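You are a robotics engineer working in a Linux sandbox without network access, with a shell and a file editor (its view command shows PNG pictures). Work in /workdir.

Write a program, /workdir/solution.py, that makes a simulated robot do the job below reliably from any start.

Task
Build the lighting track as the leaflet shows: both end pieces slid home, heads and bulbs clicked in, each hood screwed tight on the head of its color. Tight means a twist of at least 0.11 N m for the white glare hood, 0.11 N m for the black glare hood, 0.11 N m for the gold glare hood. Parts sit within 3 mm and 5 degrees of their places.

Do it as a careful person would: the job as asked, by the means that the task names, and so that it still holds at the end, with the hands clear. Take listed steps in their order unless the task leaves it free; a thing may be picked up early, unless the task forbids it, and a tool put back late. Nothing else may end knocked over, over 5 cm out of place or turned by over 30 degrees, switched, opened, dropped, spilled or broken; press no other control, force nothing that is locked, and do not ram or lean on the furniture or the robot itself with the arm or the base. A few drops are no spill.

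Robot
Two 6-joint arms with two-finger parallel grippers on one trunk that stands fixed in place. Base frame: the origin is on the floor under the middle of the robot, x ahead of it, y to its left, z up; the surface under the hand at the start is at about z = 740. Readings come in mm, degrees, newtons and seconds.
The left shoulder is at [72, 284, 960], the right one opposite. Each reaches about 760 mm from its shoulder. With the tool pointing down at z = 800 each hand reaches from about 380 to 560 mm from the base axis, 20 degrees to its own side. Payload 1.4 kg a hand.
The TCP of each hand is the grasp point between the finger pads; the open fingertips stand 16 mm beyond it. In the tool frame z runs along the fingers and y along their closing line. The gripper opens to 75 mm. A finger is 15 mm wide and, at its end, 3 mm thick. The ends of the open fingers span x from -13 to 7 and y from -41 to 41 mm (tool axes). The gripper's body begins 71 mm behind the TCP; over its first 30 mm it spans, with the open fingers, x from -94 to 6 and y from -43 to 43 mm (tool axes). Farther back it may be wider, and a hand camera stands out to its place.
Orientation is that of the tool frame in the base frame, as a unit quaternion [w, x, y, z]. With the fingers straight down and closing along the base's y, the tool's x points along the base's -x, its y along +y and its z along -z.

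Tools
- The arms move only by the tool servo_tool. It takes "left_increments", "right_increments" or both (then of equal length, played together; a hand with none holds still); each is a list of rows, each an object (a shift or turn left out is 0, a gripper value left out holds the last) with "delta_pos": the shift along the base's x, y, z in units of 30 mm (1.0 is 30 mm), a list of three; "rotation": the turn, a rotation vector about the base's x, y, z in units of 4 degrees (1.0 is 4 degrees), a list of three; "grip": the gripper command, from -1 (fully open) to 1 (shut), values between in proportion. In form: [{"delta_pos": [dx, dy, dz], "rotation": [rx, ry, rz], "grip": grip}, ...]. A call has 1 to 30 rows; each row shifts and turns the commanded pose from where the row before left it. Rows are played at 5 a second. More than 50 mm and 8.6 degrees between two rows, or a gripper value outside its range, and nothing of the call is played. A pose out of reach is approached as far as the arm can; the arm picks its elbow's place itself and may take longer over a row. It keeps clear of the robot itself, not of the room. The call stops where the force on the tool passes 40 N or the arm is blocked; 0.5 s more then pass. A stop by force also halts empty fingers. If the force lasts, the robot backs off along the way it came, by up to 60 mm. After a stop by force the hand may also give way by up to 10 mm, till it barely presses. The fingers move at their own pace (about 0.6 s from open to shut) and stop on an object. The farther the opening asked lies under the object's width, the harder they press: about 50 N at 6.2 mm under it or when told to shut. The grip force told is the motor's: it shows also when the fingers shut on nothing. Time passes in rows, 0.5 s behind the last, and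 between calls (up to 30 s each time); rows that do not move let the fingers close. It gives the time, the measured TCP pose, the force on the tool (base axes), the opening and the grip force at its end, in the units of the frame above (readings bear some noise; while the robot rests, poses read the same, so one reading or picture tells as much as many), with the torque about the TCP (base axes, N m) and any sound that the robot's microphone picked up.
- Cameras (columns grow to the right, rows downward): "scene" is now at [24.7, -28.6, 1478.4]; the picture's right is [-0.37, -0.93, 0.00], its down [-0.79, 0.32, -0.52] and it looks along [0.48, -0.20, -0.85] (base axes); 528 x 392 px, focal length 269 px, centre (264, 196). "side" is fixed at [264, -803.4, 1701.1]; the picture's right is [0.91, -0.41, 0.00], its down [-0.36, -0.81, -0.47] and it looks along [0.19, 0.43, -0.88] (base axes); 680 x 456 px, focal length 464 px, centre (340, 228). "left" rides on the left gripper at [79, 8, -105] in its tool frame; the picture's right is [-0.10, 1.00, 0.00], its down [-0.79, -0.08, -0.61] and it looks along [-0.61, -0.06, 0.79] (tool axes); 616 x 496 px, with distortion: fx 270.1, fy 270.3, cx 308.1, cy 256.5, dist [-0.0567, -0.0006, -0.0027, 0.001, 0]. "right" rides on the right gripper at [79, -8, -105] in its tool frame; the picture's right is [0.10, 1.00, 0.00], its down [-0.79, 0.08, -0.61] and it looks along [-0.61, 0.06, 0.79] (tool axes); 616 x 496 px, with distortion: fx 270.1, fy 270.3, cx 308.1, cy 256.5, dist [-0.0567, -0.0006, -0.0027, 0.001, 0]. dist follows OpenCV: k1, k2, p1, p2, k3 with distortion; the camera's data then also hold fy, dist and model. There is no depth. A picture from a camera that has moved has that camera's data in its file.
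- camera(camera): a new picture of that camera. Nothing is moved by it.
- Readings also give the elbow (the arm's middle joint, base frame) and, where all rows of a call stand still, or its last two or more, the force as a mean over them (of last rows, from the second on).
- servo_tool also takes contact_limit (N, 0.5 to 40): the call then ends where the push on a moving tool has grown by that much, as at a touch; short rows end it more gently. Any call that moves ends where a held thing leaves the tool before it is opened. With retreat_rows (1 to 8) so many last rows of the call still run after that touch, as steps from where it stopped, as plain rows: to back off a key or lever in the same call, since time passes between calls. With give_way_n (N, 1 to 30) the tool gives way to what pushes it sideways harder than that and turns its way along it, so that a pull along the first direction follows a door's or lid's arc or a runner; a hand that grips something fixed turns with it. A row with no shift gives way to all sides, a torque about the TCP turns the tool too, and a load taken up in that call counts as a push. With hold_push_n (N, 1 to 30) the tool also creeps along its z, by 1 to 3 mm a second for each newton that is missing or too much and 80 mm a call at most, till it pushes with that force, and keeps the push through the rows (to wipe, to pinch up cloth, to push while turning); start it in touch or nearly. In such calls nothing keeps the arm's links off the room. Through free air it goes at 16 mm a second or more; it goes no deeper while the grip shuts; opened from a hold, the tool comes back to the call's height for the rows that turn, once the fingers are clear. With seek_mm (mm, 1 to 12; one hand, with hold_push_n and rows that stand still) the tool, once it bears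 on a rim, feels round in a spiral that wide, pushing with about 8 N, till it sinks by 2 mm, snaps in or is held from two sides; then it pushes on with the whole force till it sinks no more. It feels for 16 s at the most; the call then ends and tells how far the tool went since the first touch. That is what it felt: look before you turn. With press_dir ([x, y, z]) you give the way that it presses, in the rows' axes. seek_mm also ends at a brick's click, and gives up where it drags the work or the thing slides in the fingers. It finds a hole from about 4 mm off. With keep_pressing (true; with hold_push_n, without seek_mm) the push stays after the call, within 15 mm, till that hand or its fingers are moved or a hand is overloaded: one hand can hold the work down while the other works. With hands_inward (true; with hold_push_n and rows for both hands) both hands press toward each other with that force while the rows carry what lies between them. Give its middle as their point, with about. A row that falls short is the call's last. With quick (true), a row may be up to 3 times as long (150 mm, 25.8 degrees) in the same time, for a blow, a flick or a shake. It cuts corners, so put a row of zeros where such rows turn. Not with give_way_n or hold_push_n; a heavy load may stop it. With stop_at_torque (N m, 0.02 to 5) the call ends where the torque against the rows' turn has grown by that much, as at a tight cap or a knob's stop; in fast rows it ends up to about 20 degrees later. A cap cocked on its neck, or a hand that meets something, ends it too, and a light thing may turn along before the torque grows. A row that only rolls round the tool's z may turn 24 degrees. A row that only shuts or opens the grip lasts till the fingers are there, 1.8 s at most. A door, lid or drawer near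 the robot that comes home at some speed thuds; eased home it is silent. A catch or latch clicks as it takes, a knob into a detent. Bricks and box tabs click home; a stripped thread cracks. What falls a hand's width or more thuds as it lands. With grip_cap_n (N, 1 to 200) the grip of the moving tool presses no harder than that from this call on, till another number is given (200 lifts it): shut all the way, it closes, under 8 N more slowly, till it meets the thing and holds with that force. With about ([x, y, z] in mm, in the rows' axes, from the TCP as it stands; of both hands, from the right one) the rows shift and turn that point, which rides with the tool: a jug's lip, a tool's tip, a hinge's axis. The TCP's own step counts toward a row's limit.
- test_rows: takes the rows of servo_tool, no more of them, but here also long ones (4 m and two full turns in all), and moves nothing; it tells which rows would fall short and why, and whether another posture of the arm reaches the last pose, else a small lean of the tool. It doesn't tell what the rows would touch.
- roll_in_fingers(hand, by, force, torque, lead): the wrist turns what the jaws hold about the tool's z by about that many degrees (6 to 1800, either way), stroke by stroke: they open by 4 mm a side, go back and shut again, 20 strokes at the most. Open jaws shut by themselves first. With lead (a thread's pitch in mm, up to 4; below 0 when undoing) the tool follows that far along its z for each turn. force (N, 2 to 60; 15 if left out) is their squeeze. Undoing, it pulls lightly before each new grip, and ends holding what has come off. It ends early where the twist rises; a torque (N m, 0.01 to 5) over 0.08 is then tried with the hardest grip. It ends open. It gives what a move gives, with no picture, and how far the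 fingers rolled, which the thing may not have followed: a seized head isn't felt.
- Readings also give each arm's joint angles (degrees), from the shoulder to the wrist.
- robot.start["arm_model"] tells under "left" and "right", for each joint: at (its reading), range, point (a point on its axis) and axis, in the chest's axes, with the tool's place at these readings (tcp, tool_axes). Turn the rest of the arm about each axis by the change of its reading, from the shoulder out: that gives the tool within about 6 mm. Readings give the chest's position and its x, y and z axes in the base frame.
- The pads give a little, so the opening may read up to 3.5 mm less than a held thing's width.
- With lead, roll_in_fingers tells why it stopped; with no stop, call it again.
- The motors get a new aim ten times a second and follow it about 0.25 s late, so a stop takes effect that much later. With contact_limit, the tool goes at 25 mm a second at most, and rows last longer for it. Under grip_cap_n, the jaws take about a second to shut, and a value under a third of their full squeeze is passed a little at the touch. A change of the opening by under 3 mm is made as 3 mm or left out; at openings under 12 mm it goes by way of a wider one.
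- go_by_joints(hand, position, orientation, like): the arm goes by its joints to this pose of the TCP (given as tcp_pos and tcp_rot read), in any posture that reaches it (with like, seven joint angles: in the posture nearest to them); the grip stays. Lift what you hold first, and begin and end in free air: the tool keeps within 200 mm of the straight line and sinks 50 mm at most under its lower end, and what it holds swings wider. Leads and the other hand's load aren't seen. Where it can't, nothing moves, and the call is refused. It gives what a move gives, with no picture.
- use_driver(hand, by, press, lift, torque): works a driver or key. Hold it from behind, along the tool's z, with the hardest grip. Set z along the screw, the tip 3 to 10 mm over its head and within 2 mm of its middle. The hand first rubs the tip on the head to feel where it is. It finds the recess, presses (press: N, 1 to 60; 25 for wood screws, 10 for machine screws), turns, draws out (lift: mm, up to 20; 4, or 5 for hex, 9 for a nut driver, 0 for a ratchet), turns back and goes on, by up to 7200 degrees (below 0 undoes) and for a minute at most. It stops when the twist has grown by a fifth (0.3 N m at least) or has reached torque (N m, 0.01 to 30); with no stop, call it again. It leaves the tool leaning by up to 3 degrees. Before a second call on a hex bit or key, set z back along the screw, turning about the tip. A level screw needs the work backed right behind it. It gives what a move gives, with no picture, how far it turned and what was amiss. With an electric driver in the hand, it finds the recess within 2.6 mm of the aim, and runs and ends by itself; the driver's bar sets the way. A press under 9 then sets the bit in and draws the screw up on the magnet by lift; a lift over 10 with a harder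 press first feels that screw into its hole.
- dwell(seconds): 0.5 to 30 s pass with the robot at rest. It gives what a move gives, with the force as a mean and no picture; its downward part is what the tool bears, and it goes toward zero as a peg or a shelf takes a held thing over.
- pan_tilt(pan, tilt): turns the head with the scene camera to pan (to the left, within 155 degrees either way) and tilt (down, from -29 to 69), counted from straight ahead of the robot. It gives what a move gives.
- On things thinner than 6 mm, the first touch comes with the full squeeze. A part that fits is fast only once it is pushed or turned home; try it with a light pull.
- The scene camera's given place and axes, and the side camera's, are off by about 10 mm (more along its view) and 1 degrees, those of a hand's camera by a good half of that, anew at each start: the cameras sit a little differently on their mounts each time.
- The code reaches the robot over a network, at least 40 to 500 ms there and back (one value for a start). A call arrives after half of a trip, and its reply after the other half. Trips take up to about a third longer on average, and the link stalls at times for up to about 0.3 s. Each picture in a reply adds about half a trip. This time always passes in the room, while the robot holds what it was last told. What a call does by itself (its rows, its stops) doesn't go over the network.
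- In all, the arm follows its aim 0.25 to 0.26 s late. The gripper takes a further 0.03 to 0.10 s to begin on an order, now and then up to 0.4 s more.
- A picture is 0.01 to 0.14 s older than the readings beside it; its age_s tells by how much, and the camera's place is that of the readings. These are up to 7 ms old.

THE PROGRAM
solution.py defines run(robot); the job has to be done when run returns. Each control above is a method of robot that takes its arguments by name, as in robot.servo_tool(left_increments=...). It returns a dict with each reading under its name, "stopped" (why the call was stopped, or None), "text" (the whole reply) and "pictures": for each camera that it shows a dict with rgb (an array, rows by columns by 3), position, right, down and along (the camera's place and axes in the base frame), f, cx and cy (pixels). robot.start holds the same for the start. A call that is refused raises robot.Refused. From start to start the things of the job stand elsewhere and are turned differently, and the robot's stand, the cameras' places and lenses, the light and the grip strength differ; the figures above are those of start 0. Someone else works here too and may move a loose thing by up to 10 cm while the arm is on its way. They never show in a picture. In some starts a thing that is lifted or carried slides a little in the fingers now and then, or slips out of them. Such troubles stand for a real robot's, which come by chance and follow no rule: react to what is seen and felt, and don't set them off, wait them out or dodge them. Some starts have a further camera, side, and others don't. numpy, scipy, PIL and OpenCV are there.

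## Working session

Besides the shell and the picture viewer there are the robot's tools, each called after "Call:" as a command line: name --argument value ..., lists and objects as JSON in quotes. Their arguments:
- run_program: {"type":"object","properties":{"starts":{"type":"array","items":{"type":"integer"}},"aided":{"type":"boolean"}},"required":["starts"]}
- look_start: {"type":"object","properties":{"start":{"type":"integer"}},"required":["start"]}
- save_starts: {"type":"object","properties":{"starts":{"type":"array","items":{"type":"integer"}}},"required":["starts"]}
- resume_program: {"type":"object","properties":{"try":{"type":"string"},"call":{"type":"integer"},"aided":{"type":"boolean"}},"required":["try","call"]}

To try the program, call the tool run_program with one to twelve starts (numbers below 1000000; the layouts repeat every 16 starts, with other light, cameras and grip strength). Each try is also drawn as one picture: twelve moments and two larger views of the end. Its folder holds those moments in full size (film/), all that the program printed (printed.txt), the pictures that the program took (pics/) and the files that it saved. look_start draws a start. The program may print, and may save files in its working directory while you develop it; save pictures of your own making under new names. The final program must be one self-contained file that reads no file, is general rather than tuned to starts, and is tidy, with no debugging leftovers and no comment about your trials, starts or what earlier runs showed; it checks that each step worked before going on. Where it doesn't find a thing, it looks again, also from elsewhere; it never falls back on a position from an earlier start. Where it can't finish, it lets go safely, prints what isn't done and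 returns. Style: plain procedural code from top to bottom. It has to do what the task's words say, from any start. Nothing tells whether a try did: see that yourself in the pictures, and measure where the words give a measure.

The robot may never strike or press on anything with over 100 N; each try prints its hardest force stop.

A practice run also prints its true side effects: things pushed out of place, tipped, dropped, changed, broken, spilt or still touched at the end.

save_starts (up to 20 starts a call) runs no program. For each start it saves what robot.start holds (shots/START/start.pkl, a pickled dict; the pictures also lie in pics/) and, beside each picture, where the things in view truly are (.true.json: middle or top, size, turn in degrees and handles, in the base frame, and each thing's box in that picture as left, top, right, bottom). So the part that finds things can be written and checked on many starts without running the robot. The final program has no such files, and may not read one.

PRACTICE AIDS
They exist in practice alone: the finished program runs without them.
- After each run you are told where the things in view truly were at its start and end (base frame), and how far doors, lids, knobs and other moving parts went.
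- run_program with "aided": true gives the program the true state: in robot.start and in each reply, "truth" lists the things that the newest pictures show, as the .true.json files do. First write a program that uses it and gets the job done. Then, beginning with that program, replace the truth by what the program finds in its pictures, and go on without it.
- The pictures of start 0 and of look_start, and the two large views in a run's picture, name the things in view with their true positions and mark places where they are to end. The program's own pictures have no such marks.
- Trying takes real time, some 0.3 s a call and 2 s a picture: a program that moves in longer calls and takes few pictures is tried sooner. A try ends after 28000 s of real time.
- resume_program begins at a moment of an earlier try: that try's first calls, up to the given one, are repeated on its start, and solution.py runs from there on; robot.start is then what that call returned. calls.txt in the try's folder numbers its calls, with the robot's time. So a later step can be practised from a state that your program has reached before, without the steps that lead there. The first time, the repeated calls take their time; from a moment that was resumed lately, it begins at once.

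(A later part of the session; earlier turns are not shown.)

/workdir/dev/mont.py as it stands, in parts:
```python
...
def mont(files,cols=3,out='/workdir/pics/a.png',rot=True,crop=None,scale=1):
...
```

```bash
cd /workdir/dev; cat kin.py; cat ex.py; cat vis0.py
```

```text
import numpy as np
from scipy.spatial.transform import Rotation as Rot
LO=np.array([-148,-88,2,-88,2,-118.]); HI=np.array([173,118,175,88,178,118.])
def rx(a): a=np.radians(a); c,s=np.cos(a),np.sin(a); return np.array([[1,0,0],[0,c,-s],[0,s,c]])
def ry(a): a=np.radians(a); c,s=np.cos(a),np.sin(a); return np.array([[c,0,s],[0,1,0],[-s,0,c]])
def rz(a): a=np.radians(a); c,s=np.cos(a),np.sin(a); return np.array([[c,-s,0],[s,c,0],[0,0,1]])
DOWN=np.diag([-1.,1,-1])
def pose(R,p): T=np.eye(4); T[:3,:3]=R; T[:3,3]=p; return T
def side(h): return 1 if h=='left' else -1
def fk(h,q):
    s=side(h); R=rz(-s*q[0]); p=np.array([60,300*s,960.])+R@[20,0,0]
    R=R@ry(q[1]); p=p+R@[0,0,264]; R=R@ry(q[2]-90); p=p+R@[245,0,60]
    R=R@ry(q[3]-90); p=p+R@[0,0,-74]; R=R@rx(s*(q[4]-90))@rz(s*q[5])
    return pose(R@DOWN,p+R@[-44,0,-166.3])
def ik(h,T):
    s=side(h); R=T[:3,:3]@DOWN; w=T[:3,3]-R@[-44,0,-166.3]-[60,300*s,960]
    az=np.degrees(np.arctan2(w[1],w[0])); M=rz(-az)@R
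    b=np.degrees(np.arcsin(np.clip(-M[1,2],-1,1))); a=np.degrees(np.arctan2(M[0,2],M[2,2])); c=np.degrees(np.arctan2(M[1,0],M[1,1]))
    r=np.hypot(w[0],w[1])-20+74*np.sin(np.radians(a)); z=w[2]+74*np.cos(np.radians(a))
    d=np.hypot(r,z); L=np.hypot(245,60); cs=(d*d-264**2-L*L)/(2*264*L)
    if abs(cs)>1: return None
    e=np.arccos(cs); q2=np.degrees(np.arctan2(r,z)-np.arctan2(L*np.sin(e),264+L*np.cos(e)))
    q3=np.degrees(e)+np.degrees(np.arctan2(60,245))
    return np.array([-s*az,q2,q3,a+180-q2-q3,90+s*b,s*c])
def margin(q): return -99 if q is None else min((q-LO).min(),(HI-q).min())
def quat(R): x,y,z,w=Rot.from_matrix(R).as_quat(); return [float(w),float(x),float(y),float(z)]
def mat(q): return Rot.from_quat([q[1],q[2],q[3],q[0]]).as_matrix()
import time,pickle
G={'r':None,'last':None,'log':[]}
def T_of(rep,h): return pose(mat(rep[h+'_tcp_rot']),rep[h+'_tcp_pos'])
def q_of(rep,h): return np.delete(np.array(rep[h+'_joint angles']),2)
def brief(rep,h):
    return f"t={rep['time']} pos={rep[h+'_tcp_pos']} F={rep[h+'_contact_force']} Tq={rep[h+'_ft_torque']} w={rep[h+'_width']} ff={rep[h+'_finger_force']} stopped={rep['stopped']}"
def call(name,**kw):
    t=time.time(); rep=getattr(G['r'],name)(**kw)
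    if 'left_tcp_pos' in rep: G['last']=rep
    G['log'].append((name,kw,rep)); return rep
def rows_between(A,B,step=25,ang=6):
    d=B[:3,3]-A[:3,3]; rv=np.degrees(Rot.from_matrix(B[:3,:3]@A[:3,:3].T).as_rotvec())
    n=int(max(1,np.ceil(np.linalg.norm(d)/step),np.ceil(np.linalg.norm(rv)/ang)))
    return [{'delta_pos':list(map(float,d/n/30)),'rotation':list(map(float,rv/n/4))} for _ in range(n)]
def goto(h,T,step=25,ang=6,**kw):
    rows=rows_between(T_of(G['last'],h),T,step,ang)
    for i in range(0,len(rows),30): rep=call('servo_tool',**{h+'_increments':rows[i:i+30]},**kw)
    E=T_of(rep,h); print('goto',h,'err',np.round(E[:3,3]-T[:3,3],1),np.round(np.degrees(Rot.from_matrix(E[:3,:3]@T[:3,:3].T).as_rotvec()),1),brief(rep,h),list(rep.get('pictures',{})))
    return rep
def tool(p,tilt=0,az=0,roll=0): return pose(rz(az)@ry(-tilt)@rz(roll)@DOWN,p)
def save(): pickle.dump(G['log'],open('log.pkl','wb'))
def begin(robot): G['r']=robot; G['last']=robot.start; G['log'].append(('start',{},robot.start))
def jrows(h,qa,qb,step=40,ang=8):
    n=1
    while True:
        Ts=[fk(h,qa+(qb-qa)*t) for t in np.linspace(0,1,n+1)]
        D=[(B[:3,3]-A[:3,3],np.degrees(Rot.from_matrix(B[:3,:3]@A[:3,:3].T).as_rotvec())) for A,B in zip(Ts,Ts[1:])]
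        if all(np.linalg.norm(d)<=step and np.linalg.norm(r)<=ang for d,r in D): break
        n+=1
    return [{'delta_pos':list(map(float,d/30)),'rotation':list(map(float,r/4))} for d,r in D],Ts
def jgo(h,T,**kw):
    rows,_=jrows(h,q_of(G['last'],h),ik(h,T))
    for i in range(0,len(rows),30): rep=call('servo_tool',**{h+'_increments':rows[i:i+30]},**kw)
    return rep
def grip(h,g,**kw): return call('servo_tool',**{h+'_increments':[{'grip':g}]},**kw)
def truth(name):
    return [t for t in G['last'].get('truth',[]) if t['name']==name]
import cv2
from scipy.spatial import ConvexHull
def inv(T): return pose(T[:3,:3].T,-T[:3,:3].T@T[:3,3])
def apply(T,P): return np.asarray(P)@T[:3,:3].T+T[:3,3]
def unit(v): v=np.asarray(v,float); return v/np.maximum(np.linalg.norm(v,axis=-1,keepdims=True),1e-12)
def turn(rv): return cv2.Rodrigues(np.radians(np.asarray(rv,float)))[0]
def rotvec(R): return np.degrees(Rot.from_matrix(R).as_rotvec())
def nudged(T,d): return pose(turn(d[3:])@T[:3,:3],T[:3,3]+d[:3])
def between(A,B): return np.r_[B[:3,3]-A[:3,3],rotvec(B[:3,:3]@A[:3,:3].T)]

def line_rows(a,b,n1,n2,rounding=0.,step=4.):
    a,b=np.asarray(a,float),np.asarray(b,float); n=max(2,int(np.linalg.norm(b-a)/step+0.437))
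    t=(np.arange(n)[:,None]+.5)/n
    return np.hstack([a+t*(b-a),np.tile(np.r_[unit(b-a),n1,n2,rounding],(n,1))])
def ring_rows(r,z,n1,n2,centre=(0,0),rounding=0.,step=4.):
    n=max(8,int(2*np.pi*r/step+0.437)); a=np.arange(n)*2*np.pi/n; c,s,o=np.cos(a),np.sin(a),np.ones(n)
    return np.c_[centre[0]+r*c,centre[1]+r*s,z*o,-s,c,0*o,n1[0]*c,n1[0]*s,n1[1]*o,n2[0]*c,n2[0]*s,n2[1]*o,rounding*o]
def box(x0,x1,y0,y1,z0,z1,rounding=0.,step=4.,tone=None):
    b=np.array([[x0,y0,z0],[x1,y1,z1]],float); inner=b+[[rounding],[-rounding]]; rows=[]
    for k in range(3):
        i,j=(k+1)%3,(k+2)%3
        for u in (0,1):
            for v in (0,1):
                e=inner.copy(); e[:,i]=inner[u,i]; e[:,j]=inner[v,j]
                rows.append(line_rows(e[0],e[1],np.eye(3)[i]*(2*u-1),np.eye(3)[j]*(2*v-1),rounding,step))
    hull=np.array([[x,y,z] for x in b[:,0] for y in b[:,1] for z in b[:,2]])
    s=.4*rounding
    return dict(edges=np.vstack(rows),hull=hull,planes=np.c_[np.vstack([-np.eye(3),np.eye(3)]),np.r_[-b[0],b[1]]-s],cones=[],tone=tone)
def lathe(profile,step=4.,tone=None,soft=()):
    p=np.array(profile,float); d=np.diff(p,axis=0); normals=np.vstack([[0,-1],unit(np.c_[d[:,1],-d[:,0]]),[0,1]])
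    rows=[ring_rows(r,z,normals[i],normals[i+1],step=step) for i,(r,z) in enumerate(p)]
    a=np.arange(16)*np.pi/8; c,s=np.cos(a),np.sin(a)
    hull=np.vstack([np.c_[r*c,r*s,z+0*c] for r,z in p])
    planes=[np.c_[n[0]*c,n[0]*s,n[1]+0*c,n[0]*.98*r+n[1]*z+0*c] for (r,z),n in zip(p,normals[1:-1])]
    planes=np.vstack(planes+[[0,0,-1,-p[0,1]],[0,0,1,p[-1,1]]])
    return dict(edges=np.vstack(rows),hull=hull,planes=planes,cones=[np.r_[p[i],p[i+1],normals[i+1]] for i in range(len(d))],tone=tone)
def polytope(verts,step=4.,tone=None):
    verts=np.asarray(verts,float); h=ConvexHull(verts); rows=[]
    for i,near in enumerate(h.neighbors):
        for k,j in enumerate(near):
            if j>i and h.equations[i,:3]@h.equations[j,:3]<.985:
                a,b=verts[np.sort(np.delete(h.simplices[i],k))]; rows.append(line_rows(a,b,h.equations[i,:3],h.equations[j,:3],0,step))
    return dict(edges=np.vstack(rows),hull=verts,planes=h.equations*[1,1,1,-1],cones=[],tone=tone)
UP=(0,0,1.)
def rect_mark(x0,x1,y0,y1,z,step=4.):
    c=[(x0,y0,z),(x1,y0,z),(x1,y1,z),(x0,y1,z)]
    return np.vstack([line_rows(c[i-1],c[i],UP,UP,0,step) for i in range(4)])
def ring_mark(r,z,centre=(0,0),step=4.): return ring_rows(r,z,(0,1),(0,1),centre,step=step)
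def model(solids,marks=()):
    return dict(solids=solids,edges=np.vstack([s['edges'] for s in solids]+list(marks)),
                cones=np.array([c for s in solids for c in s['cones']]).reshape(-1,6),
                planes=np.vstack([s['planes'] for s in solids]),first=np.cumsum([0]+[len(s['planes']) for s in solids])[:-1],
                hull=np.vstack([s['hull'] for s in solids]))
def outline(m,eye):
    e=m['edges']; P,tan,n1,n2=e[:,:3],e[:,3:6],e[:,6:9],e[:,9:12]; ray=unit(eye-P)
    a,b=(n1*ray).sum(1),(n2*ray).sum(1); rim=(a>0)!=(b>0)
    out=unit(np.where(rim[:,None],n1*abs(b)[:,None]+n2*abs(a)[:,None],n1+n2))
    P=P+out*e[:,12:]; seen=np.maximum(a,b)>.08
    rows=[np.c_[P,tan,out,seen,rim]]
    d,az=np.hypot(eye[0],eye[1]),np.arctan2(eye[1],eye[0])
    for r0,z0,r1,z1,nr,nz in m['cones']:
        c=(r0-nz*(eye[2]-z0)/nr)/max(d,1e-6); n=max(1,int(np.hypot(r1-r0,z1-z0)/3+.437)); t=(np.arange(n)[:,None]+.5)/n
        for th in az+np.array([1,-1])*np.arccos(np.clip(c,-1,1)):
            u=np.array([np.cos(th),np.sin(th),0]); A,B=r0*u+[0,0,z0],r1*u+[0,0,z1]
            rows.append(np.c_[A+t*(B-A),np.tile(np.r_[unit(B-A),nr*u+[0,0,nz],abs(c)<.97,1],(n,1))])
    rows=np.vstack(rows)
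    return rows[:,:3],rows[:,3:6],rows[:,6:9],rows[:,9]>0,rows[:,10]>0
def hidden(m,eye,P,grow=0.,slack=1.):
    d=P-eye; L=np.linalg.norm(d,axis=1); N=m['planes'][:,:3]
    num=m['planes'][:,3]+grow-N@eye; den=(d/L[:,None])@N.T; den[abs(den)<1e-9]=1e-9; t=num/den
    enter=np.maximum.reduceat(np.where(den<0,t,0),m['first'],axis=1)
    leave=np.minimum.reduceat(np.where(den>0,t,1e9),m['first'],axis=1)
    return (enter+slack<np.minimum(leave,L[:,None])).any(1)
def make_view(pic):
    img=np.ascontiguousarray(pic['rgb']); f=pic['f']; cx,cy=pic['cx']-.5,pic['cy']-.5; ok=np.ones(img.shape[:2],np.uint8)
    if 'dist' in pic:
        K=np.array([[f,0,cx],[0,pic['fy'],cy],[0,0,1]]); K2=np.array([[f,0,cx+30],[0,f,cy+25],[0,0,1]])
        mx,my=cv2.initUndistortRectifyMap(K,np.array(pic['dist'],float),None,K2,(img.shape[1]+60,img.shape[0]+50),cv2.CV_32FC1)
        img=cv2.remap(img,mx,my,cv2.INTER_CUBIC,borderMode=cv2.BORDER_REPLICATE); ok=cv2.remap(ok,mx,my,cv2.INTER_NEAREST); cx,cy=cx+30,cy+25
    R=Rot.from_matrix(np.c_[pic['right'],pic['down'],pic['along']]).as_matrix()
    return dict(rgb=img,smooth=cv2.GaussianBlur(img.astype(np.float32),(0,0),.7),ok=cv2.erode(ok,np.ones((9,9),np.uint8),borderValue=0),f=f,c=np.array([cx,cy]),T=pose(R,pic['position']))
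def project(v,P,T=None):
    T=v['T'] if T is None else T
    X=(np.asarray(P,float)-T[:3,3])@T[:3,:3]; z=np.maximum(X[...,2:],1.)
    return v['c']+v['f']*X[...,:2]/z,X[...,2]
def on_plane(v,uv,z):
    r=np.concatenate([(np.asarray(uv,float)-v['c'])/v['f'],np.ones(np.shape(uv)[:-1]+(1,))],-1)@v['T'][:3,:3].T
    return v['T'][:3,3]+r*(z-v['T'][2,3])/r[...,2:]
def in_picture(v,uv,z):
    h,w=v['ok'].shape; u=np.clip(np.round(uv),0,[w-1,h-1]).astype(int)
    return (z>20)&(v['ok'][u[:,1],u[:,0]]>0)
def visible_edges(v,m,T,others=()):
    eye=apply(inv(T),v['T'][:3,3]); P,tan,out,seen,rim=outline(m,eye); X=apply(T,P); uv,z=project(v,X)
    idx=np.nonzero(seen&in_picture(v,uv,z))[0]
    if len(idx): idx=idx[~hidden(m,eye,P[idx])]
    for m2,T2,grow in others:
        if len(idx): I=inv(T2); idx=idx[~hidden(m2,apply(I,v['T'][:3,3]),apply(I,X[idx]),grow)]
    d=project(v,X[idx]+tan[idx]@T[:3,:3].T*.5)[0]-uv[idx]; keep=np.linalg.norm(d,axis=1)*z[idx]/v['f']>.12
    idx,d=idx[keep],unit(d[keep]); n=np.c_[d[:,1],-d[:,0]]
    o=project(v,X[idx]+out[idx]@T[:3,:3].T*.5)[0]-uv[idx]; n*=np.where((o*n).sum(1)<0,-1,1)[:,None]
    return dict(idx=idx,X=X[idx],uv=uv[idx],z=z[idx],n=n,rim=rim[idx])
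def search_edges(v,e,reach):
    s=np.arange(-np.ceil(reach)-2,np.ceil(reach)+2.1,.5); n=e['n']; t=np.c_[-n[:,1],n[:,0]]; prof=0
    for k in (-1.3,0,1.3):
        g=((e['uv']+k*t)[:,None]+s[None,:,None]*n[:,None]).astype(np.float32); prof=prof+cv2.remap(v['smooth'],g,None,cv2.INTER_LINEAR,borderMode=cv2.BORDER_REPLICATE)/3
    grad=np.linalg.norm(prof[:,2:]-prof[:,:-2],axis=2); s=s[2:-2]; mid=grad[:,1:-1]
    peak=(mid>=grad[:,:-2])&(mid>grad[:,2:])&(mid>3)
    score=peak*np.minimum(mid,25)**.7*np.exp(-.5*(s/(.6*reach))**2); j=score.argmax(1); i=np.arange(len(j))
    a,b,c=grad[i,j],grad[i,j+1],grad[i,j+2]
    off=s[j]+.25*(a-c)/np.minimum(a-2*b+c,-1e-6)
    w=(score[i,j]>0)*np.clip(b/14,0,1)**2
    return np.where(w>0,off,0),w
def pixel_gradient(v,e):
    R=v['T'][:3,:3]; xy=(e['uv']-v['c'])/v['f']
    return (np.c_[e['n'],-(e['n']*xy).sum(1)]*(v['f']/e['z'])[:,None])@R.T
def twist_rows(g,X,o): return np.c_[g,np.cross(X-o,g)*np.pi/180]
```

```bash
cd /workdir/dev; cat mods.py dv.py ba.py em.py em3.py fg.py mont.py
```

```text
S=dict(bL=560,bW=75,bH=12,tL=380,tW=36,tH=20,sL=50.6,sW=13.8,sP=110,tOff=0,scx=8,scy=8,
 hsL=52.7,hsW=14.5,hsP=95,bhR=10.4,bhP=80,
 tgL=50,tgW=13,tgH=11,adW=32,adH=20,stR=7,cup0=48,chR=25,chH=4,cup1=81,colR=26,inR=23,adRho=2,
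 fT=16,fTW=29,fz0=3,fz1=17,fRho=1.5,d1x=-21,d1r=9,d2x=8,d2r=3,cT=16,
 baseR=10,b1=15,coneR=12,rimR0=24,rim0=40,faceR=23,dotR=7,hoodIn=23,hoodCh=1)
def m_track(S):
    top=S['bH']+S['tH']; L=S['tL']/2; o=S['tOff']; w=S['sW']/2
    marks=[rect_mark(-w,w,k*S['sP']-S['sL']/2,k*S['sP']+S['sL']/2,top,3) for k in (-1,0,1)]
    return model([box(-S['bW']/2,S['bW']/2,o-S['bL']/2,o+S['bL']/2,0,S['bH'],step=6),box(-S['tW']/2,S['tW']/2,-L,L,S['bH'],top,step=6)],marks)
def m_hblock(S): return model([box(-140,140,-30,30,-11,11,step=6)],[rect_mark(k*S['hsP']-S['hsL']/2,k*S['hsP']+S['hsL']/2,-S['hsW']/2,S['hsW']/2,11) for k in (-1,0,1)])
def m_bblock(S): return model([box(-105,105,-27.5,27.5,-11,11,step=6)],[ring_mark(S['bhR'],11,(k*S['bhP'],0)) for k in (-1,0,1)])
def m_head(S):
    z=-44.5; a0=z+S['tgH']; a1=a0+S['adH']
    return model([box(-S['tgL']/2,S['tgL']/2,-S['tgW']/2,S['tgW']/2,z,a0,step=3),box(-31,31,-S['adW']/2,S['adW']/2,a0,a1,S['adRho'],step=3),lathe([(S['stR'],a1),(S['stR'],z+S['cup0'])],3),
      lathe([(S['chR'],z+S['cup0']),(29,z+S['cup0']+S['chH']),(29,z+S['cup1'])],3),lathe([(S['colR'],z+S['cup1']),(S['colR'],44.5)],3)],[ring_mark(S['inR'],44.5,step=3)])
def m_feed(S):
    x=36-S['fT']
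    return model([box(-36,x,-18,18,-13,13,S['fRho'],3),box(x,36,-S['fTW']/2,S['fTW']/2,S['fz0']-13,S['fz1']-13,step=3)],[ring_mark(S['d1r'],13,(S['d1x'],0),3),ring_mark(S['d2r'],13.3,(S['d2x'],0),3)])
def m_cap(S):
    x=-19+S['cT']
    return model([box(x,19,-18,18,-13,13,S['fRho'],3),box(-19,x,-S['fTW']/2,S['fTW']/2,S['fz0']-13,S['fz1']-13,step=3)])
def m_bulb(S):
    z=-25.5
    return model([lathe([(S['baseR'],z),(S['baseR'],z+S['b1'])],3),lathe([(S['coneR'],z+S['b1']),(S['rimR0'],z+S['rim0']),(25,25)],3)],[ring_mark(S['faceR'],25,step=3),ring_mark(S['dotR'],25.3,step=3)])
def m_hood(S): return model([lathe([(29,-23),(29,23-S['hoodCh']),(29-S['hoodCh'],23)],3)],[ring_mark(S['hoodIn'],23,step=3)])
MK={'track':m_track,'head block':m_hblock,'bulb block':m_bblock,'head':m_head,'feed':m_feed,'cap':m_cap,'bulb':m_bulb,'hood':m_hood}
def kind_of(name):
    for k in ['head block','bulb block','head','feed','cap','bulb','hood']:
        if k in name: return k
S.update({'tgL': 49.9, 'tgW': 11.7, 'tgH': 10.5, 'adW': 32.2, 'adH': 20.4, 'stR': 7.0, 'cup0': 48.4, 'chR': 24.8, 'chH': 4.0, 'cup1': 80.6, 'colR': 24.9, 'inR': 22.8, 'fT': 15.8, 'fTW': 28.5, 'fz0': 4.7, 'fz1': 15.6, 'd1x': -16.1, 'd1r': 8.9, 'd2x': 8.1, 'd2r': 3.0, 'cT': 15.9, 'baseR': 9.1, 'b1': 14.2, 'coneR': 9.5, 'rimR0': 25.0, 'rim0': 36.1, 'faceR': 22.5, 'dotR': 6.9, 'hoodIn': 22.2, 'hoodCh': 0.4})
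import pickle,json,glob,time,sys
exec(open('/workdir/dev/kin.py').read()); exec(open('/workdir/dev/vis0.py').read()); exec(open('/workdir/dev/mods.py').read())
from mont import mont
np.set_printoptions(precision=2,suppress=True,linewidth=170)
def load(run):
    log=pickle.load(open(f'/workdir/runs/{run}/log.pkl','rb')); V=[]; last=None
    for i,(name,kw,rep) in enumerate(log):
        if 'left_tcp_pos' in rep: last=rep
        if name=='camera':
            h=kw['camera']; v=make_view(rep['pictures'][h]); v.update(hand=h,call=i,rep=last,T0=v['T'].copy(),truth=rep.get('truth'))
            if h in('left','right'): v.update(q=np.delete(last[h+'_joint angles'],2),tool=pose(mat(last[h+'_tcp_rot']),last[h+'_tcp_pos']),width=last[h+'_width'])
            V.append(v)
    return V,log
def draw(v,items,scale=2,others=()):
    im=cv2.resize(v['rgb'][...,::-1],None,fx=scale,fy=scale,interpolation=cv2.INTER_CUBIC)
    for m,T in items:
        e=visible_edges(v,m,T,others)
        for p in e['uv']: cv2.circle(im,tuple(np.round(((p+.5)*scale-.5)*8).astype(int)),8,(0,255,0),-1,cv2.LINE_AA,3)
    return im
exec(open('/workdir/dev/dv.py').read())
def rough_fingers(w):
    out=[]
    for s in (1,-1):
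        y=w/2
        out.append(polytope([[7,s*y,16],[-3,s*y,16],[7,s*(y+3),16],[-3,s*(y+3),16],[9,s*y,-72],[9,s*(y+27),-72],[8,s*(y+24),-45],[-90,s*y,-72],[-90,s*(y+27),-72]],step=30))
    out.append(box(-94,12,-62,62,-200,-62,step=100))
    return model(out)
def truth_objs(log):
    objs=[]
    for t in log[0][2]['truth']:
        objs.append(dict(name=t['name'],kind=kind_of(t['name']),T=pose(rz(t['yaw'])@ry(0),t['centre']),t=t))
        if objs[-1]['kind']=='head':
            best=None
            objs[-1]['T']=pose(rz(t['yaw'])@rx(t['tilt']),t['centre'])
    return objs
def classes(v):
    I=cv2.GaussianBlur(v['rgb'].astype(np.float32),(0,0),1.2)+3
    a=np.log(I[...,0]/I[...,1]); b=np.log(I[...,1]/I[...,2]); L=I.mean(2)
    wood=(b>0.2)&(L>50); white=(abs(a)<0.13)&(b<0.15)&(L>85); table=(a>0.22)&(b<0.18)
    return wood,white,table
def coarse(v,items):
    wood,white,table=classes(v); sc=4
    obs=cv2.resize(np.dstack([wood,white,table]).astype(np.float32)*v['ok'][...,None],None,fx=1/sc,fy=1/sc,interpolation=cv2.INTER_AREA)
    pts=[];lab=[]
    for m,T,kind in items:
        for k,s in enumerate(m['solids']):
            if kind in('track','head block','bulb block'):
                lo,hi=s['hull'].min(0),s['hull'].max(0)
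                g=np.stack(np.meshgrid(np.arange(lo[0]+3,hi[0],6),np.arange(lo[1]+3,hi[1],6),[hi[2]]),-1).reshape(-1,3)
                if kind=='track' and k==0: g=g[(abs(g[:,0])>26)|(abs(g[:,1])>200)]
                pts.append(apply(T,g)); lab+=[1 if (kind=='track' and k==1) else 0]*len(g)
    pts=np.vstack(pts); lab=np.array(lab)
    uv,z=project(v,pts); ok=in_picture(v,uv,z); 
    I=inv(v['T']@inv(v['T0'])@v['tool']); ok&=~hidden(v['fingers'],apply(I,v['T'][:3,3]),apply(I,pts),3)
    pts,lab=pts[ok],lab[ok]
    def score(d):
        uv,z=project(v,pts,nudged(v['T'],d)); u=np.clip(np.round(uv/sc-.4),0,[obs.shape[1]-1,obs.shape[0]-1]).astype(int)
        return (obs[u[:,1],u[:,0],lab]-obs[u[:,1],u[:,0],2]).sum()-0.002*len(pts)*((d/[6,6,6,4,4,4])**2).sum()
    rng=np.random.default_rng(0); d=np.zeros(6); s=score(d)
    for it in range(900):
        k=1 if it<300 else .4 if it<600 else .15
        c=d+rng.normal(size=6)*[3,3,3,3,3,3]*k*(rng.random(6)<.7); sc_=score(c)
        if sc_>s: d,s=c,sc_
    v['T']=nudged(v['T'],d)
def bundle(V,objs,S,free,reaches,campri=(8,5),verbose=True,intr=False):
    for reach in reaches:
        M={k:MK[k](S) for k in MK}; Md={p:{k:MK[k]({**S,p:S[p]+1e-3}) for k in MK} for p in free}
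        dep={k:[p for p in free if Md[p][k]['edges'].shape==M[k]['edges'].shape and abs(Md[p][k]['edges']-M[k]['edges']).max()>1e-9] for k in MK}
        n=6*len(V)+6*len(objs)+len(free)+8; K0=n-len(free)-8; H=np.zeros((n,n)); b=np.zeros(n); res={}
        for i,v in enumerate(V):
            tl=v['T']@inv(v['T0'])@v['tool']
            for j,o in enumerate(objs):
                if o.get('skip',lambda v:False)(v): continue
                uv,z=project(v,apply(o['T'],M[o['kind']]['hull']))
                if not in_picture(v,uv,z).any() and o['kind']!='track': continue
                oth=[(v['fingers'],tl,4)]+[(M[p['kind']],p['T'],1) for p in objs if p is not o and np.linalg.norm(p['T'][:3,3]-o['T'][:3,3])<(400 if 'track' in(o['kind'],p['kind']) else 220)]
                e=visible_edges(v,M[o['kind']],o['T'],oth)
                if len(e['idx'])<5: continue
                r,w=search_edges(v,e,reach); w=w/(1+(r/(.25*reach+.1))**2)**2*np.minimum(1,(3*v['f']/e['z']/3))
                g=pixel_gradient(v,e); J=[-twist_rows(g,e['X'],v['T'][:3,3]),twist_rows(g,e['X'],o['T'][:3,3])]; col=list(range(6*i,6*i+6))+list(range(6*len(V)+6*j,6*len(V)+6*j+6))
                eye=apply(inv(o['T']),v['T'][:3,3])
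                for p in dep[o['kind']]:
                    Xd=outline(Md[p][o['kind']],eye)[0]
                    J.append((((apply(o['T'],Xd[e['idx']])-e['X'])/1e-3)*g).sum(1)[:,None]); col.append(n-len(free)+free.index(p))
                if intr:
                    xy=(e['uv']-v['c'])/v['f']; rn=(xy*e['n']).sum(1)
                    J.append(np.c_[rn,e['n'],e['n'][:,1]*xy[:,1]]); col+=list(K0+4*(v['hand']=='right')+np.arange(4))
                J=np.hstack(J); H[np.ix_(col,col)]+=J.T@(J*w[:,None]); b[col]+=J.T@(w*r)
                res.setdefault(o['kind'],[]).append(np.c_[r,w])
            W=1/np.repeat(campri,3)**2; k=np.arange(6*i,6*i+6); H[k,k]+=W; b[k]-=W*between(v['T0'],v['T'])
        for j,o in enumerate(objs):
            o.setdefault('T0',o['T'].copy()); W=1/np.array(o['sig'],float)**2; k=np.arange(6*len(V)+6*j,6*len(V)+6*j+6); H[k,k]+=W; b[k]-=W*between(o['T0'],o['T'])
        k=np.arange(n-len(free)-8,n); H[k,k]+=1; H[K0+3,K0+3]+=1e9; H[K0+7,K0+7]+=1e9
        x=np.linalg.solve(H,b)
        for i,v in enumerate(V):
            v['T']=nudged(v['T'],x[6*i:6*i+6]); k=K0+4*(v['hand']=='right'); v['f']+=x[k]; v['c']=v['c']+x[k+1:k+3]
        for j,o in enumerate(objs): o['T']=nudged(o['T'],x[6*len(V)+6*j:6*len(V)+6*j+6])
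        for k,p in enumerate(free): S[p]+=x[n-len(free)+k]
    if verbose: print({k:round(float(np.sqrt((np.vstack(r)[:,0]**2*np.vstack(r)[:,1]).sum()/np.vstack(r)[:,1].sum())),2) for k,r in res.items()})
def setup(run):
    V,log=load(run); objs=truth_objs(log)
    bb=[o for o in objs if o['kind']=='bulb block'][0]
    for o in objs: o['sig']=[.1,.1,.01,.01,.01,.3] if o['kind']!='head' else [.3,.3,.3,2,2,2]
    objs.append(dict(name='track',kind='track',T=pose(np.eye(3),bb['T'][:3,3]+[-98,135,-11]),sig=[10,10,.01,.01,.01,2]))
    V=[v for v in V if v['hand']!='scene']
    for v in V: v['fingers']=rough_fingers(v['width'])
    return V,objs,log
exec(open('/workdir/dev/ba.py').read())
from scipy.optimize import least_squares
def chain(h,q):
    s=side(h); P=[];A=[]
    p=np.array([60,300*s,960.]); P.append(p); A.append([0,0,-s]); R=rz(-s*q[0]); p=p+R@[20,0,0]; P.append(p); A.append(R[:,1])
    R=R@ry(q[1]); p=p+R@[0,0,264]; P.append(p); A.append(R[:,1]); R=R@ry(q[2]-90); p=p+R@[245,0,60]; P.append(p); A.append(R[:,1])
    R=R@ry(q[3]-90); p=p+R@[0,0,-74]; P.append(p); A.append(s*R[:,0]); R=R@rx(s*(q[4]-90)); P.append(p); A.append(s*R[:,2]); R=R@rz(s*q[5])
    return np.array(P),np.array(A,float),pose(R@DOWN,p+R@[-44,0,-166.3])
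def grav(h,q):
    P,A,T=chain(h,q); ms=[(1.3,(P[1]+P[2])/2,2),(1.0,(P[2]+P[3])/2,3),(.45,(P[3]+P[4])/2,4),(.4,P[4],5),(.7,apply(T,[-38,0,-95]),6)]
    return np.array([sum(m*9.81e-3*np.cross(c-P[j],[0,0,-1])@A[j] for m,c,k in ms if k>j) for j in range(6)])
def predict(v,x,terms):
    dq=x[:6].copy(); k=12
    for t in terms: dq=dq+x[k:k+6]*v[t]; k+=6
    T=fk(v['hand'],v['q']+dq); M=inv(v['tool'])@v['T0']
    return T@nudged(M,x[6:12])
def fit_arm(W,terms,sig=3):
    n=12+6*len(terms); pri=np.r_[[3]*6,[4]*3,[.6]*3,[sig]*(n-12)]
    f=lambda x:np.concatenate([between(predict(v,x,terms),v['T'])/[1,1,1,.25,.25,.25] for v in W]+[x/pri])
    x=least_squares(f,np.zeros(n)).x; x=least_squares(f,x,loss='soft_l1',f_scale=2).x
    return x,np.array([between(predict(v,x,terms),v['T']) for v in W])
def features(V,log):
    for v in V:
        h=v['hand']; v['g']=grav(h,v['q']); v['sg']=np.tanh(v['g']/.05)
        qs=[np.delete(r[h+'_joint angles'],2) for n,k,r in log[:v['call']] if 'left_tcp_pos' in r]
        v['dir']=np.sign(qs[-1]-qs[-3])
exec(open('/workdir/dev/em.py').read())
def fk2(h,q,L):
    s=side(h); R=rz(-s*q[0]); p=np.array([60,300*s,960.])+R@([20,0,0]+L[0])
    R=R@ry(q[1]); p=p+R@([0,0,264]+L[1]); R=R@ry(q[2]-90); p=p+R@([245,0,60]+L[2])
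    R=R@ry(q[3]-90); p=p+R@([0,0,-74]+L[3]); R=R@rx(s*(q[4]-90)); p=p+R@L[4]; R=R@rz(s*q[5])
    return pose(R@DOWN,p+R@[-44,0,-166.3])
def pred(v,x,terms):
    dq=x[:6].copy(); k=12; L=np.zeros((5,3)); B=np.eye(4)
    for t in terms:
        if t=='L': L=x[k:k+15].reshape(5,3); k+=15
        elif t=='B': B=pose(np.eye(3),[60,300*side(v['hand']),920]); B=nudged(B,x[k:k+6])@inv(B); k+=6
        else: dq=dq+x[k:k+6]*v[t]; k+=6
    return B@fk2(v['hand'],v['q']+dq,L)@nudged(v['M'],x[6:12])
def fit2(W,terms):
    n=12+sum(15 if t=='L' else 6 for t in terms); pri=np.r_[[5]*6,[8]*3,[1]*3,[8]*(n-12)]
    f=lambda x:np.concatenate([between(pred(v,x,terms),v['T'])/[1,1,1,.2,.2,.2] for v in W]+[x/pri])
    x=least_squares(f,np.zeros(n)).x
    return x,np.array([between(pred(v,x,terms),v['T']) for v in W])
def getW(run,h):
    D,OT=pickle.load(open(f'/tmp/{run}b.pkl','rb')); W=[v for v in D if v['hand']==h]
    for v in W: v['M']=inv(v['tool'])@v['T0']; v['lin']=np.radians(v['q']-[0,30,90,50,90,0]); v['sin']=np.sin(np.radians(v['q'])); v['cos']=np.cos(np.radians(v['q'])); v['sin2']=np.sin(np.radians(2*v['q'])); v['cos2']=np.cos(np.radians(2*v['q']))
    return W
if __name__=='__main__':
  for run in ['005_start3','005_start6']:
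    for h in ['left','right']:
        W=getW(run,h)
        print(run,h,'fk check',abs(np.array([between(fk(h,v['q']),v['tool']) for v in W])).max(0))
        for terms in [[],['B'],['L'],['lin'],['g'],['sg'],['dir'],['sin','cos'],['sin2','cos2']]:
            x,r=fit2(W,terms); print('  ',terms,r.std(0))
exec(open('/workdir/dev/dv.py').read())
from scipy.optimize import least_squares
MOUNT={h:pose(Rot.from_matrix(np.array([[-.0975*s,-.7885,-.6073],[.9952,-.0772*s,-.0595*s],[0,-.6102,.7922]])).as_matrix(),[78.9,8*s,-104.5]) for h,s in (('left',1),('right',-1))}
V=[]
for run in ['005_start3','005_start6','005_start19']:
    W,log=load(run)
    for h in MOUNT:
        for v in [v for v in W if v['hand']==h][22:27]: v['grp']=(run,h); V.append(v)
allM={h:[inv(v['tool'])@v['T0'] for v in W if v['hand']==h] for h in MOUNT}
for h in MOUNT: print(h,np.mean([between(MOUNT[h],m) for m in allM[h]],0))
for s in range(16):
    if s in(3,6): continue
    d=pickle.load(open(f'/workdir/shots/{s}/start.pkl','rb'))
    for h in MOUNT: v=make_view(d['pictures'][h]); v.update(hand=h,grp=(s,h),width=75.); V.append(v)
for v in V: v['T']=MOUNT[v['hand']].copy()
v=V[0]; v['T']=nudged(v['T'],np.array([1.8,-.7,2,.5,.15,.16]))
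obs={'tip':[(560,113),(1105,63),(688,103),(975,77)],'k1':[(455,248),(1212,185),(615,240),(1062,212)],'k2':[(128,578),(1548,457),(330,562),(1335,490)],'base':[(86,655),(1665,610),(297,640),(1400,622)],'inb':[(305,647),(1395,618),(530,632),(1135,632)],'step':[(358,560),(1328,510),(572,565),(1098,520)]}
for k,o in obs.items():
    uv=(np.array(o)+.5)/3.6-.5+[110,235]; w=np.array([-75,75,-37.9,37.9])/2
    f=lambda p:(project(v,np.c_[[p[0]]*4,w+np.sign(w)*p[1],[p[2]]*4])[0]-uv).ravel()
    r=least_squares(f,[0,5,-20]); print(k,r.x,abs(r.fun).max())
for o,w in [([(583,180),(590,300),(583,560),(582,750)],-37.5),([(1096,110),(1112,290),(1170,630)],37.5)]:
    for p in o:
        uv=(np.array(p)+.5)/3.6-.5+[110,235]; r=v['T'][:3,:3]@np.r_[(uv-v['c'])/v['f'],1]; print(v['T'][:3,3]+r*(w-v['T'][1,3])/r[1],end=' ')
    print()
pickle.dump((V,MOUNT),open('/tmp/fg.pkl','wb'))
import cv2,numpy as np,sys
def mont(files,cols=3,out='/workdir/pics/a.png',rot=True,crop=None,scale=1):
    a=[]
    for f in files:
        im=cv2.imread(f) if isinstance(f,str) else f.copy()
        if crop: im=im[crop[1]:crop[3],crop[0]:crop[2]]
        if rot: im=cv2.rotate(im,cv2.ROTATE_180)
        if scale!=1: im=cv2.resize(im,None,fx=scale,fy=scale,interpolation=cv2.INTER_CUBIC if scale>1 else cv2.INTER_AREA)
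        im=np.ascontiguousarray(im)
        if isinstance(f,str): cv2.putText(im,f.split('/')[-1][:-4],(4,14),0,.5,(0,255,255),1)
        a.append(im)
    H=max(i.shape[0] for i in a); W=max(i.shape[1] for i in a)
    a=[cv2.copyMakeBorder(i,0,H-i.shape[0],0,W-i.shape[1],0) for i in a]
    while len(a)%cols: a.append(a[0]*0)
    cv2.imwrite(out,np.vstack([np.hstack(a[i:i+cols]) for i in range(0,len(a),cols)]))
```

View /workdir/start0/pics/000_side.png

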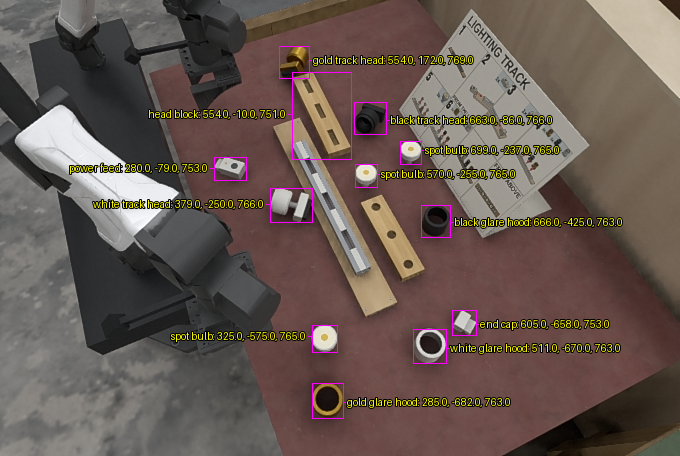

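```bash
cd /workdir; ls runs/004_start3 runs/004_start3/pics shots/3 shots/3/pics; cat shots/3/pics/*scene.true.json | head -80; cat dev/e1.py
```

```text
runs/004_start3:
calls.txt
film
film.png
log.pkl
pics
printed.txt
solution.py

runs/004_start3/pics:
000_left.json
000_left.png
000_right.json
000_right.png
000_scene.json
000_scene.png
000_side.json
000_side.png
005_left.json
005_left.png
008_left.json
008_left.png
012_left.json
012_left.png
015_left.json
015_left.png
020_right.json
020_right.png
024_right.json
024_right.png
029_left.json
029_left.png
033_left.json
033_left.png
037_left.json
037_left.png
040_left.json
040_left.png
044_left.json
044_left.png
048_left.json
048_left.png
051_left.json
051_left.png
055_left.json
055_left.png
060_right.json
060_right.png
063_right.json
063_right.png
067_right.json
067_right.png
071_right.json
071_right.png
075_right.json
075_right.png

shots/3:
pics
start.pkl

shots/3/pics:
000_left.json
000_left.png
000_left.true.json
000_right.json
000_right.png
000_right.true.json
000_scene.json
000_scene.png
000_scene.true.json
000_side.json
000_side.png
000_side.true.json
{"time_s": 0.0, "things": [{"name": "power feed", "centre": [254.0, 302.0, 753.0], "size": [72.0, 36.0, 26.0], "yaw": 58.0, "tilt": 0, "foot_top_z": [740.0, 766.0], "box": [121, 250, 151, 271]}, {"name": "end cap", "centre": [286.0, 26.0, 753.0], "size": [38.0, 36.0, 26.0], "yaw": 87.0, "tilt": 0, "foot_top_z": [740.0, 766.0], "box": [226, 228, 240, 243]}, {"name": "white track head", "centre": [297.0, 178.0, 766.0], "size": [62.0, 58.0, 89.0], "yaw": 166.0, "tilt": 74, "foot_top_z": [725.0, 806.0], "box": [160, 225, 196, 251]}, {"name": "black track head", "centre": [613.0, 266.0, 766.0], "size": [62.0, 58.0, 89.0], "yaw": -64.0, "tilt": 74, "foot_top_z": [725.0, 806.0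], "box": [139, 146, 148, 161]}, {"name": "gold track head", "centre": [587.0, 369.0, 766.0], "size": [62.0, 58.0, 89.0], "yaw": -33.0, "tilt": 74, "foot_top_z": [725.0, 806.0], "box": [104, 151, 136, 173]}, {"name": "spot bulb", "centre": [451.0, -222.0, 765.0], "size": [50.0, 50.0, 51.0], "yaw": -29.0, "tilt": 0, "foot_top_z": [740.0, 791.0], "box": [297, 170, 310, 182]}, {"name": "spot bulb", "centre": [626.0, -115.0, 765.0], "size": [50.0, 50.0, 51.0], "yaw": -33.0, "tilt": 0, "foot_top_z": [740.0, 791.0], "box": [256, 127, 271, 144]}, {"name": "spot bulb", "centre": [582.0, 114.0, 765.0], "size": [50.0, 50.0, 51.0], "yaw": -58.0, "tilt": 0, "foot_top_z": [740.0, 791.0]}, {"name": "white glare hood", "centre": [466.0, -326.0, 763.0], "size": [58.0, 58.0, 46.0], "yaw": -136.0, "tilt": 0, "foot_top_z": [740.0, 786.0], "box": [327, 157, 344, 179]}, {"name": "black glare hood", "centre": [288.0, -210.0, 763.0], "size": [58.0, 58.0, 46.0], "yaw": 10.0, "tilt": 0, "foot_top_z": [740.0, 786.0], "box": [301, 210, 323, 234]}, {"name": "gold glare hood", "centre": [307.0, -399.0, 763.0], "size": [58.0, 58.0, 46.0], "yaw": -38.0, "tilt": 0, "foot_top_z": [740.0, 786.0], "box": [359, 196, 383, 220]}, {"name": "bulb block", "centre": [508.0, -65.0, 751.0], "size": [210.0, 55.0, 22.0], "yaw": -90.0, "tilt": 0, "foot_top_z": [740.0, 762.0], "box": [221, 157, 286, 181]}, {"name": "head block", "centre": [503.0, 317.0, 751.0], "size": [280.0, 60.0, 22.0], "yaw": -85.0, "tilt": 0, "foot_top_z": [740.0, 762.0], "box": [88, 173, 179, 203]}]}def step(qa,qb):
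    kw={}
    for h in qa:
        A,B=fk(h,qa[h]),fk(h,qb[h]); kw[h+'_increments']=rows_between(A,B,45,8)[:1]
    return call('servo_tool',**kw)
def run(robot):
    begin(robot)
    jgo('left',tool([430,200,850],0,0)); jgo('right',tool([600,-200,880],35,0))
    call('dwell',seconds=3)
    q={h:q_of(G['last'],h) for h in ['left','right']}; rec=[]
    seq=[.3]*12+[-.3]*16+[0]*3+[.3]*12+[0,0,-2,0,2,0,-1,1,-1,1,-3,.15,.15,.15,-.15,-.15,-.15,-.15,-.15,-.15]
    for d in seq:
        qn={h:q[h]+d*np.array([1,1,-1,1,1,1]) for h in q}
        rep=step(q,qn); q=qn; rec.append((d,{h:q[h] for h in q},rep))
    pickle.dump(rec,open('rec.pkl','wb'))
    save()
```

```bash
cd /workdir/dev; python -c "
from mont import mont
import glob
f=sorted(glob.glob('/workdir/runs/004_start3/pics/0[0-9][0-9]_*.png'))
f=[x for x in f if '/000_' not in x]
print(len(f))
mont(f[:9],3,'/workdir/pics/a.png')
mont(f[9:18],3,'/workdir/pics/b.png')
"
```

```text
19
```

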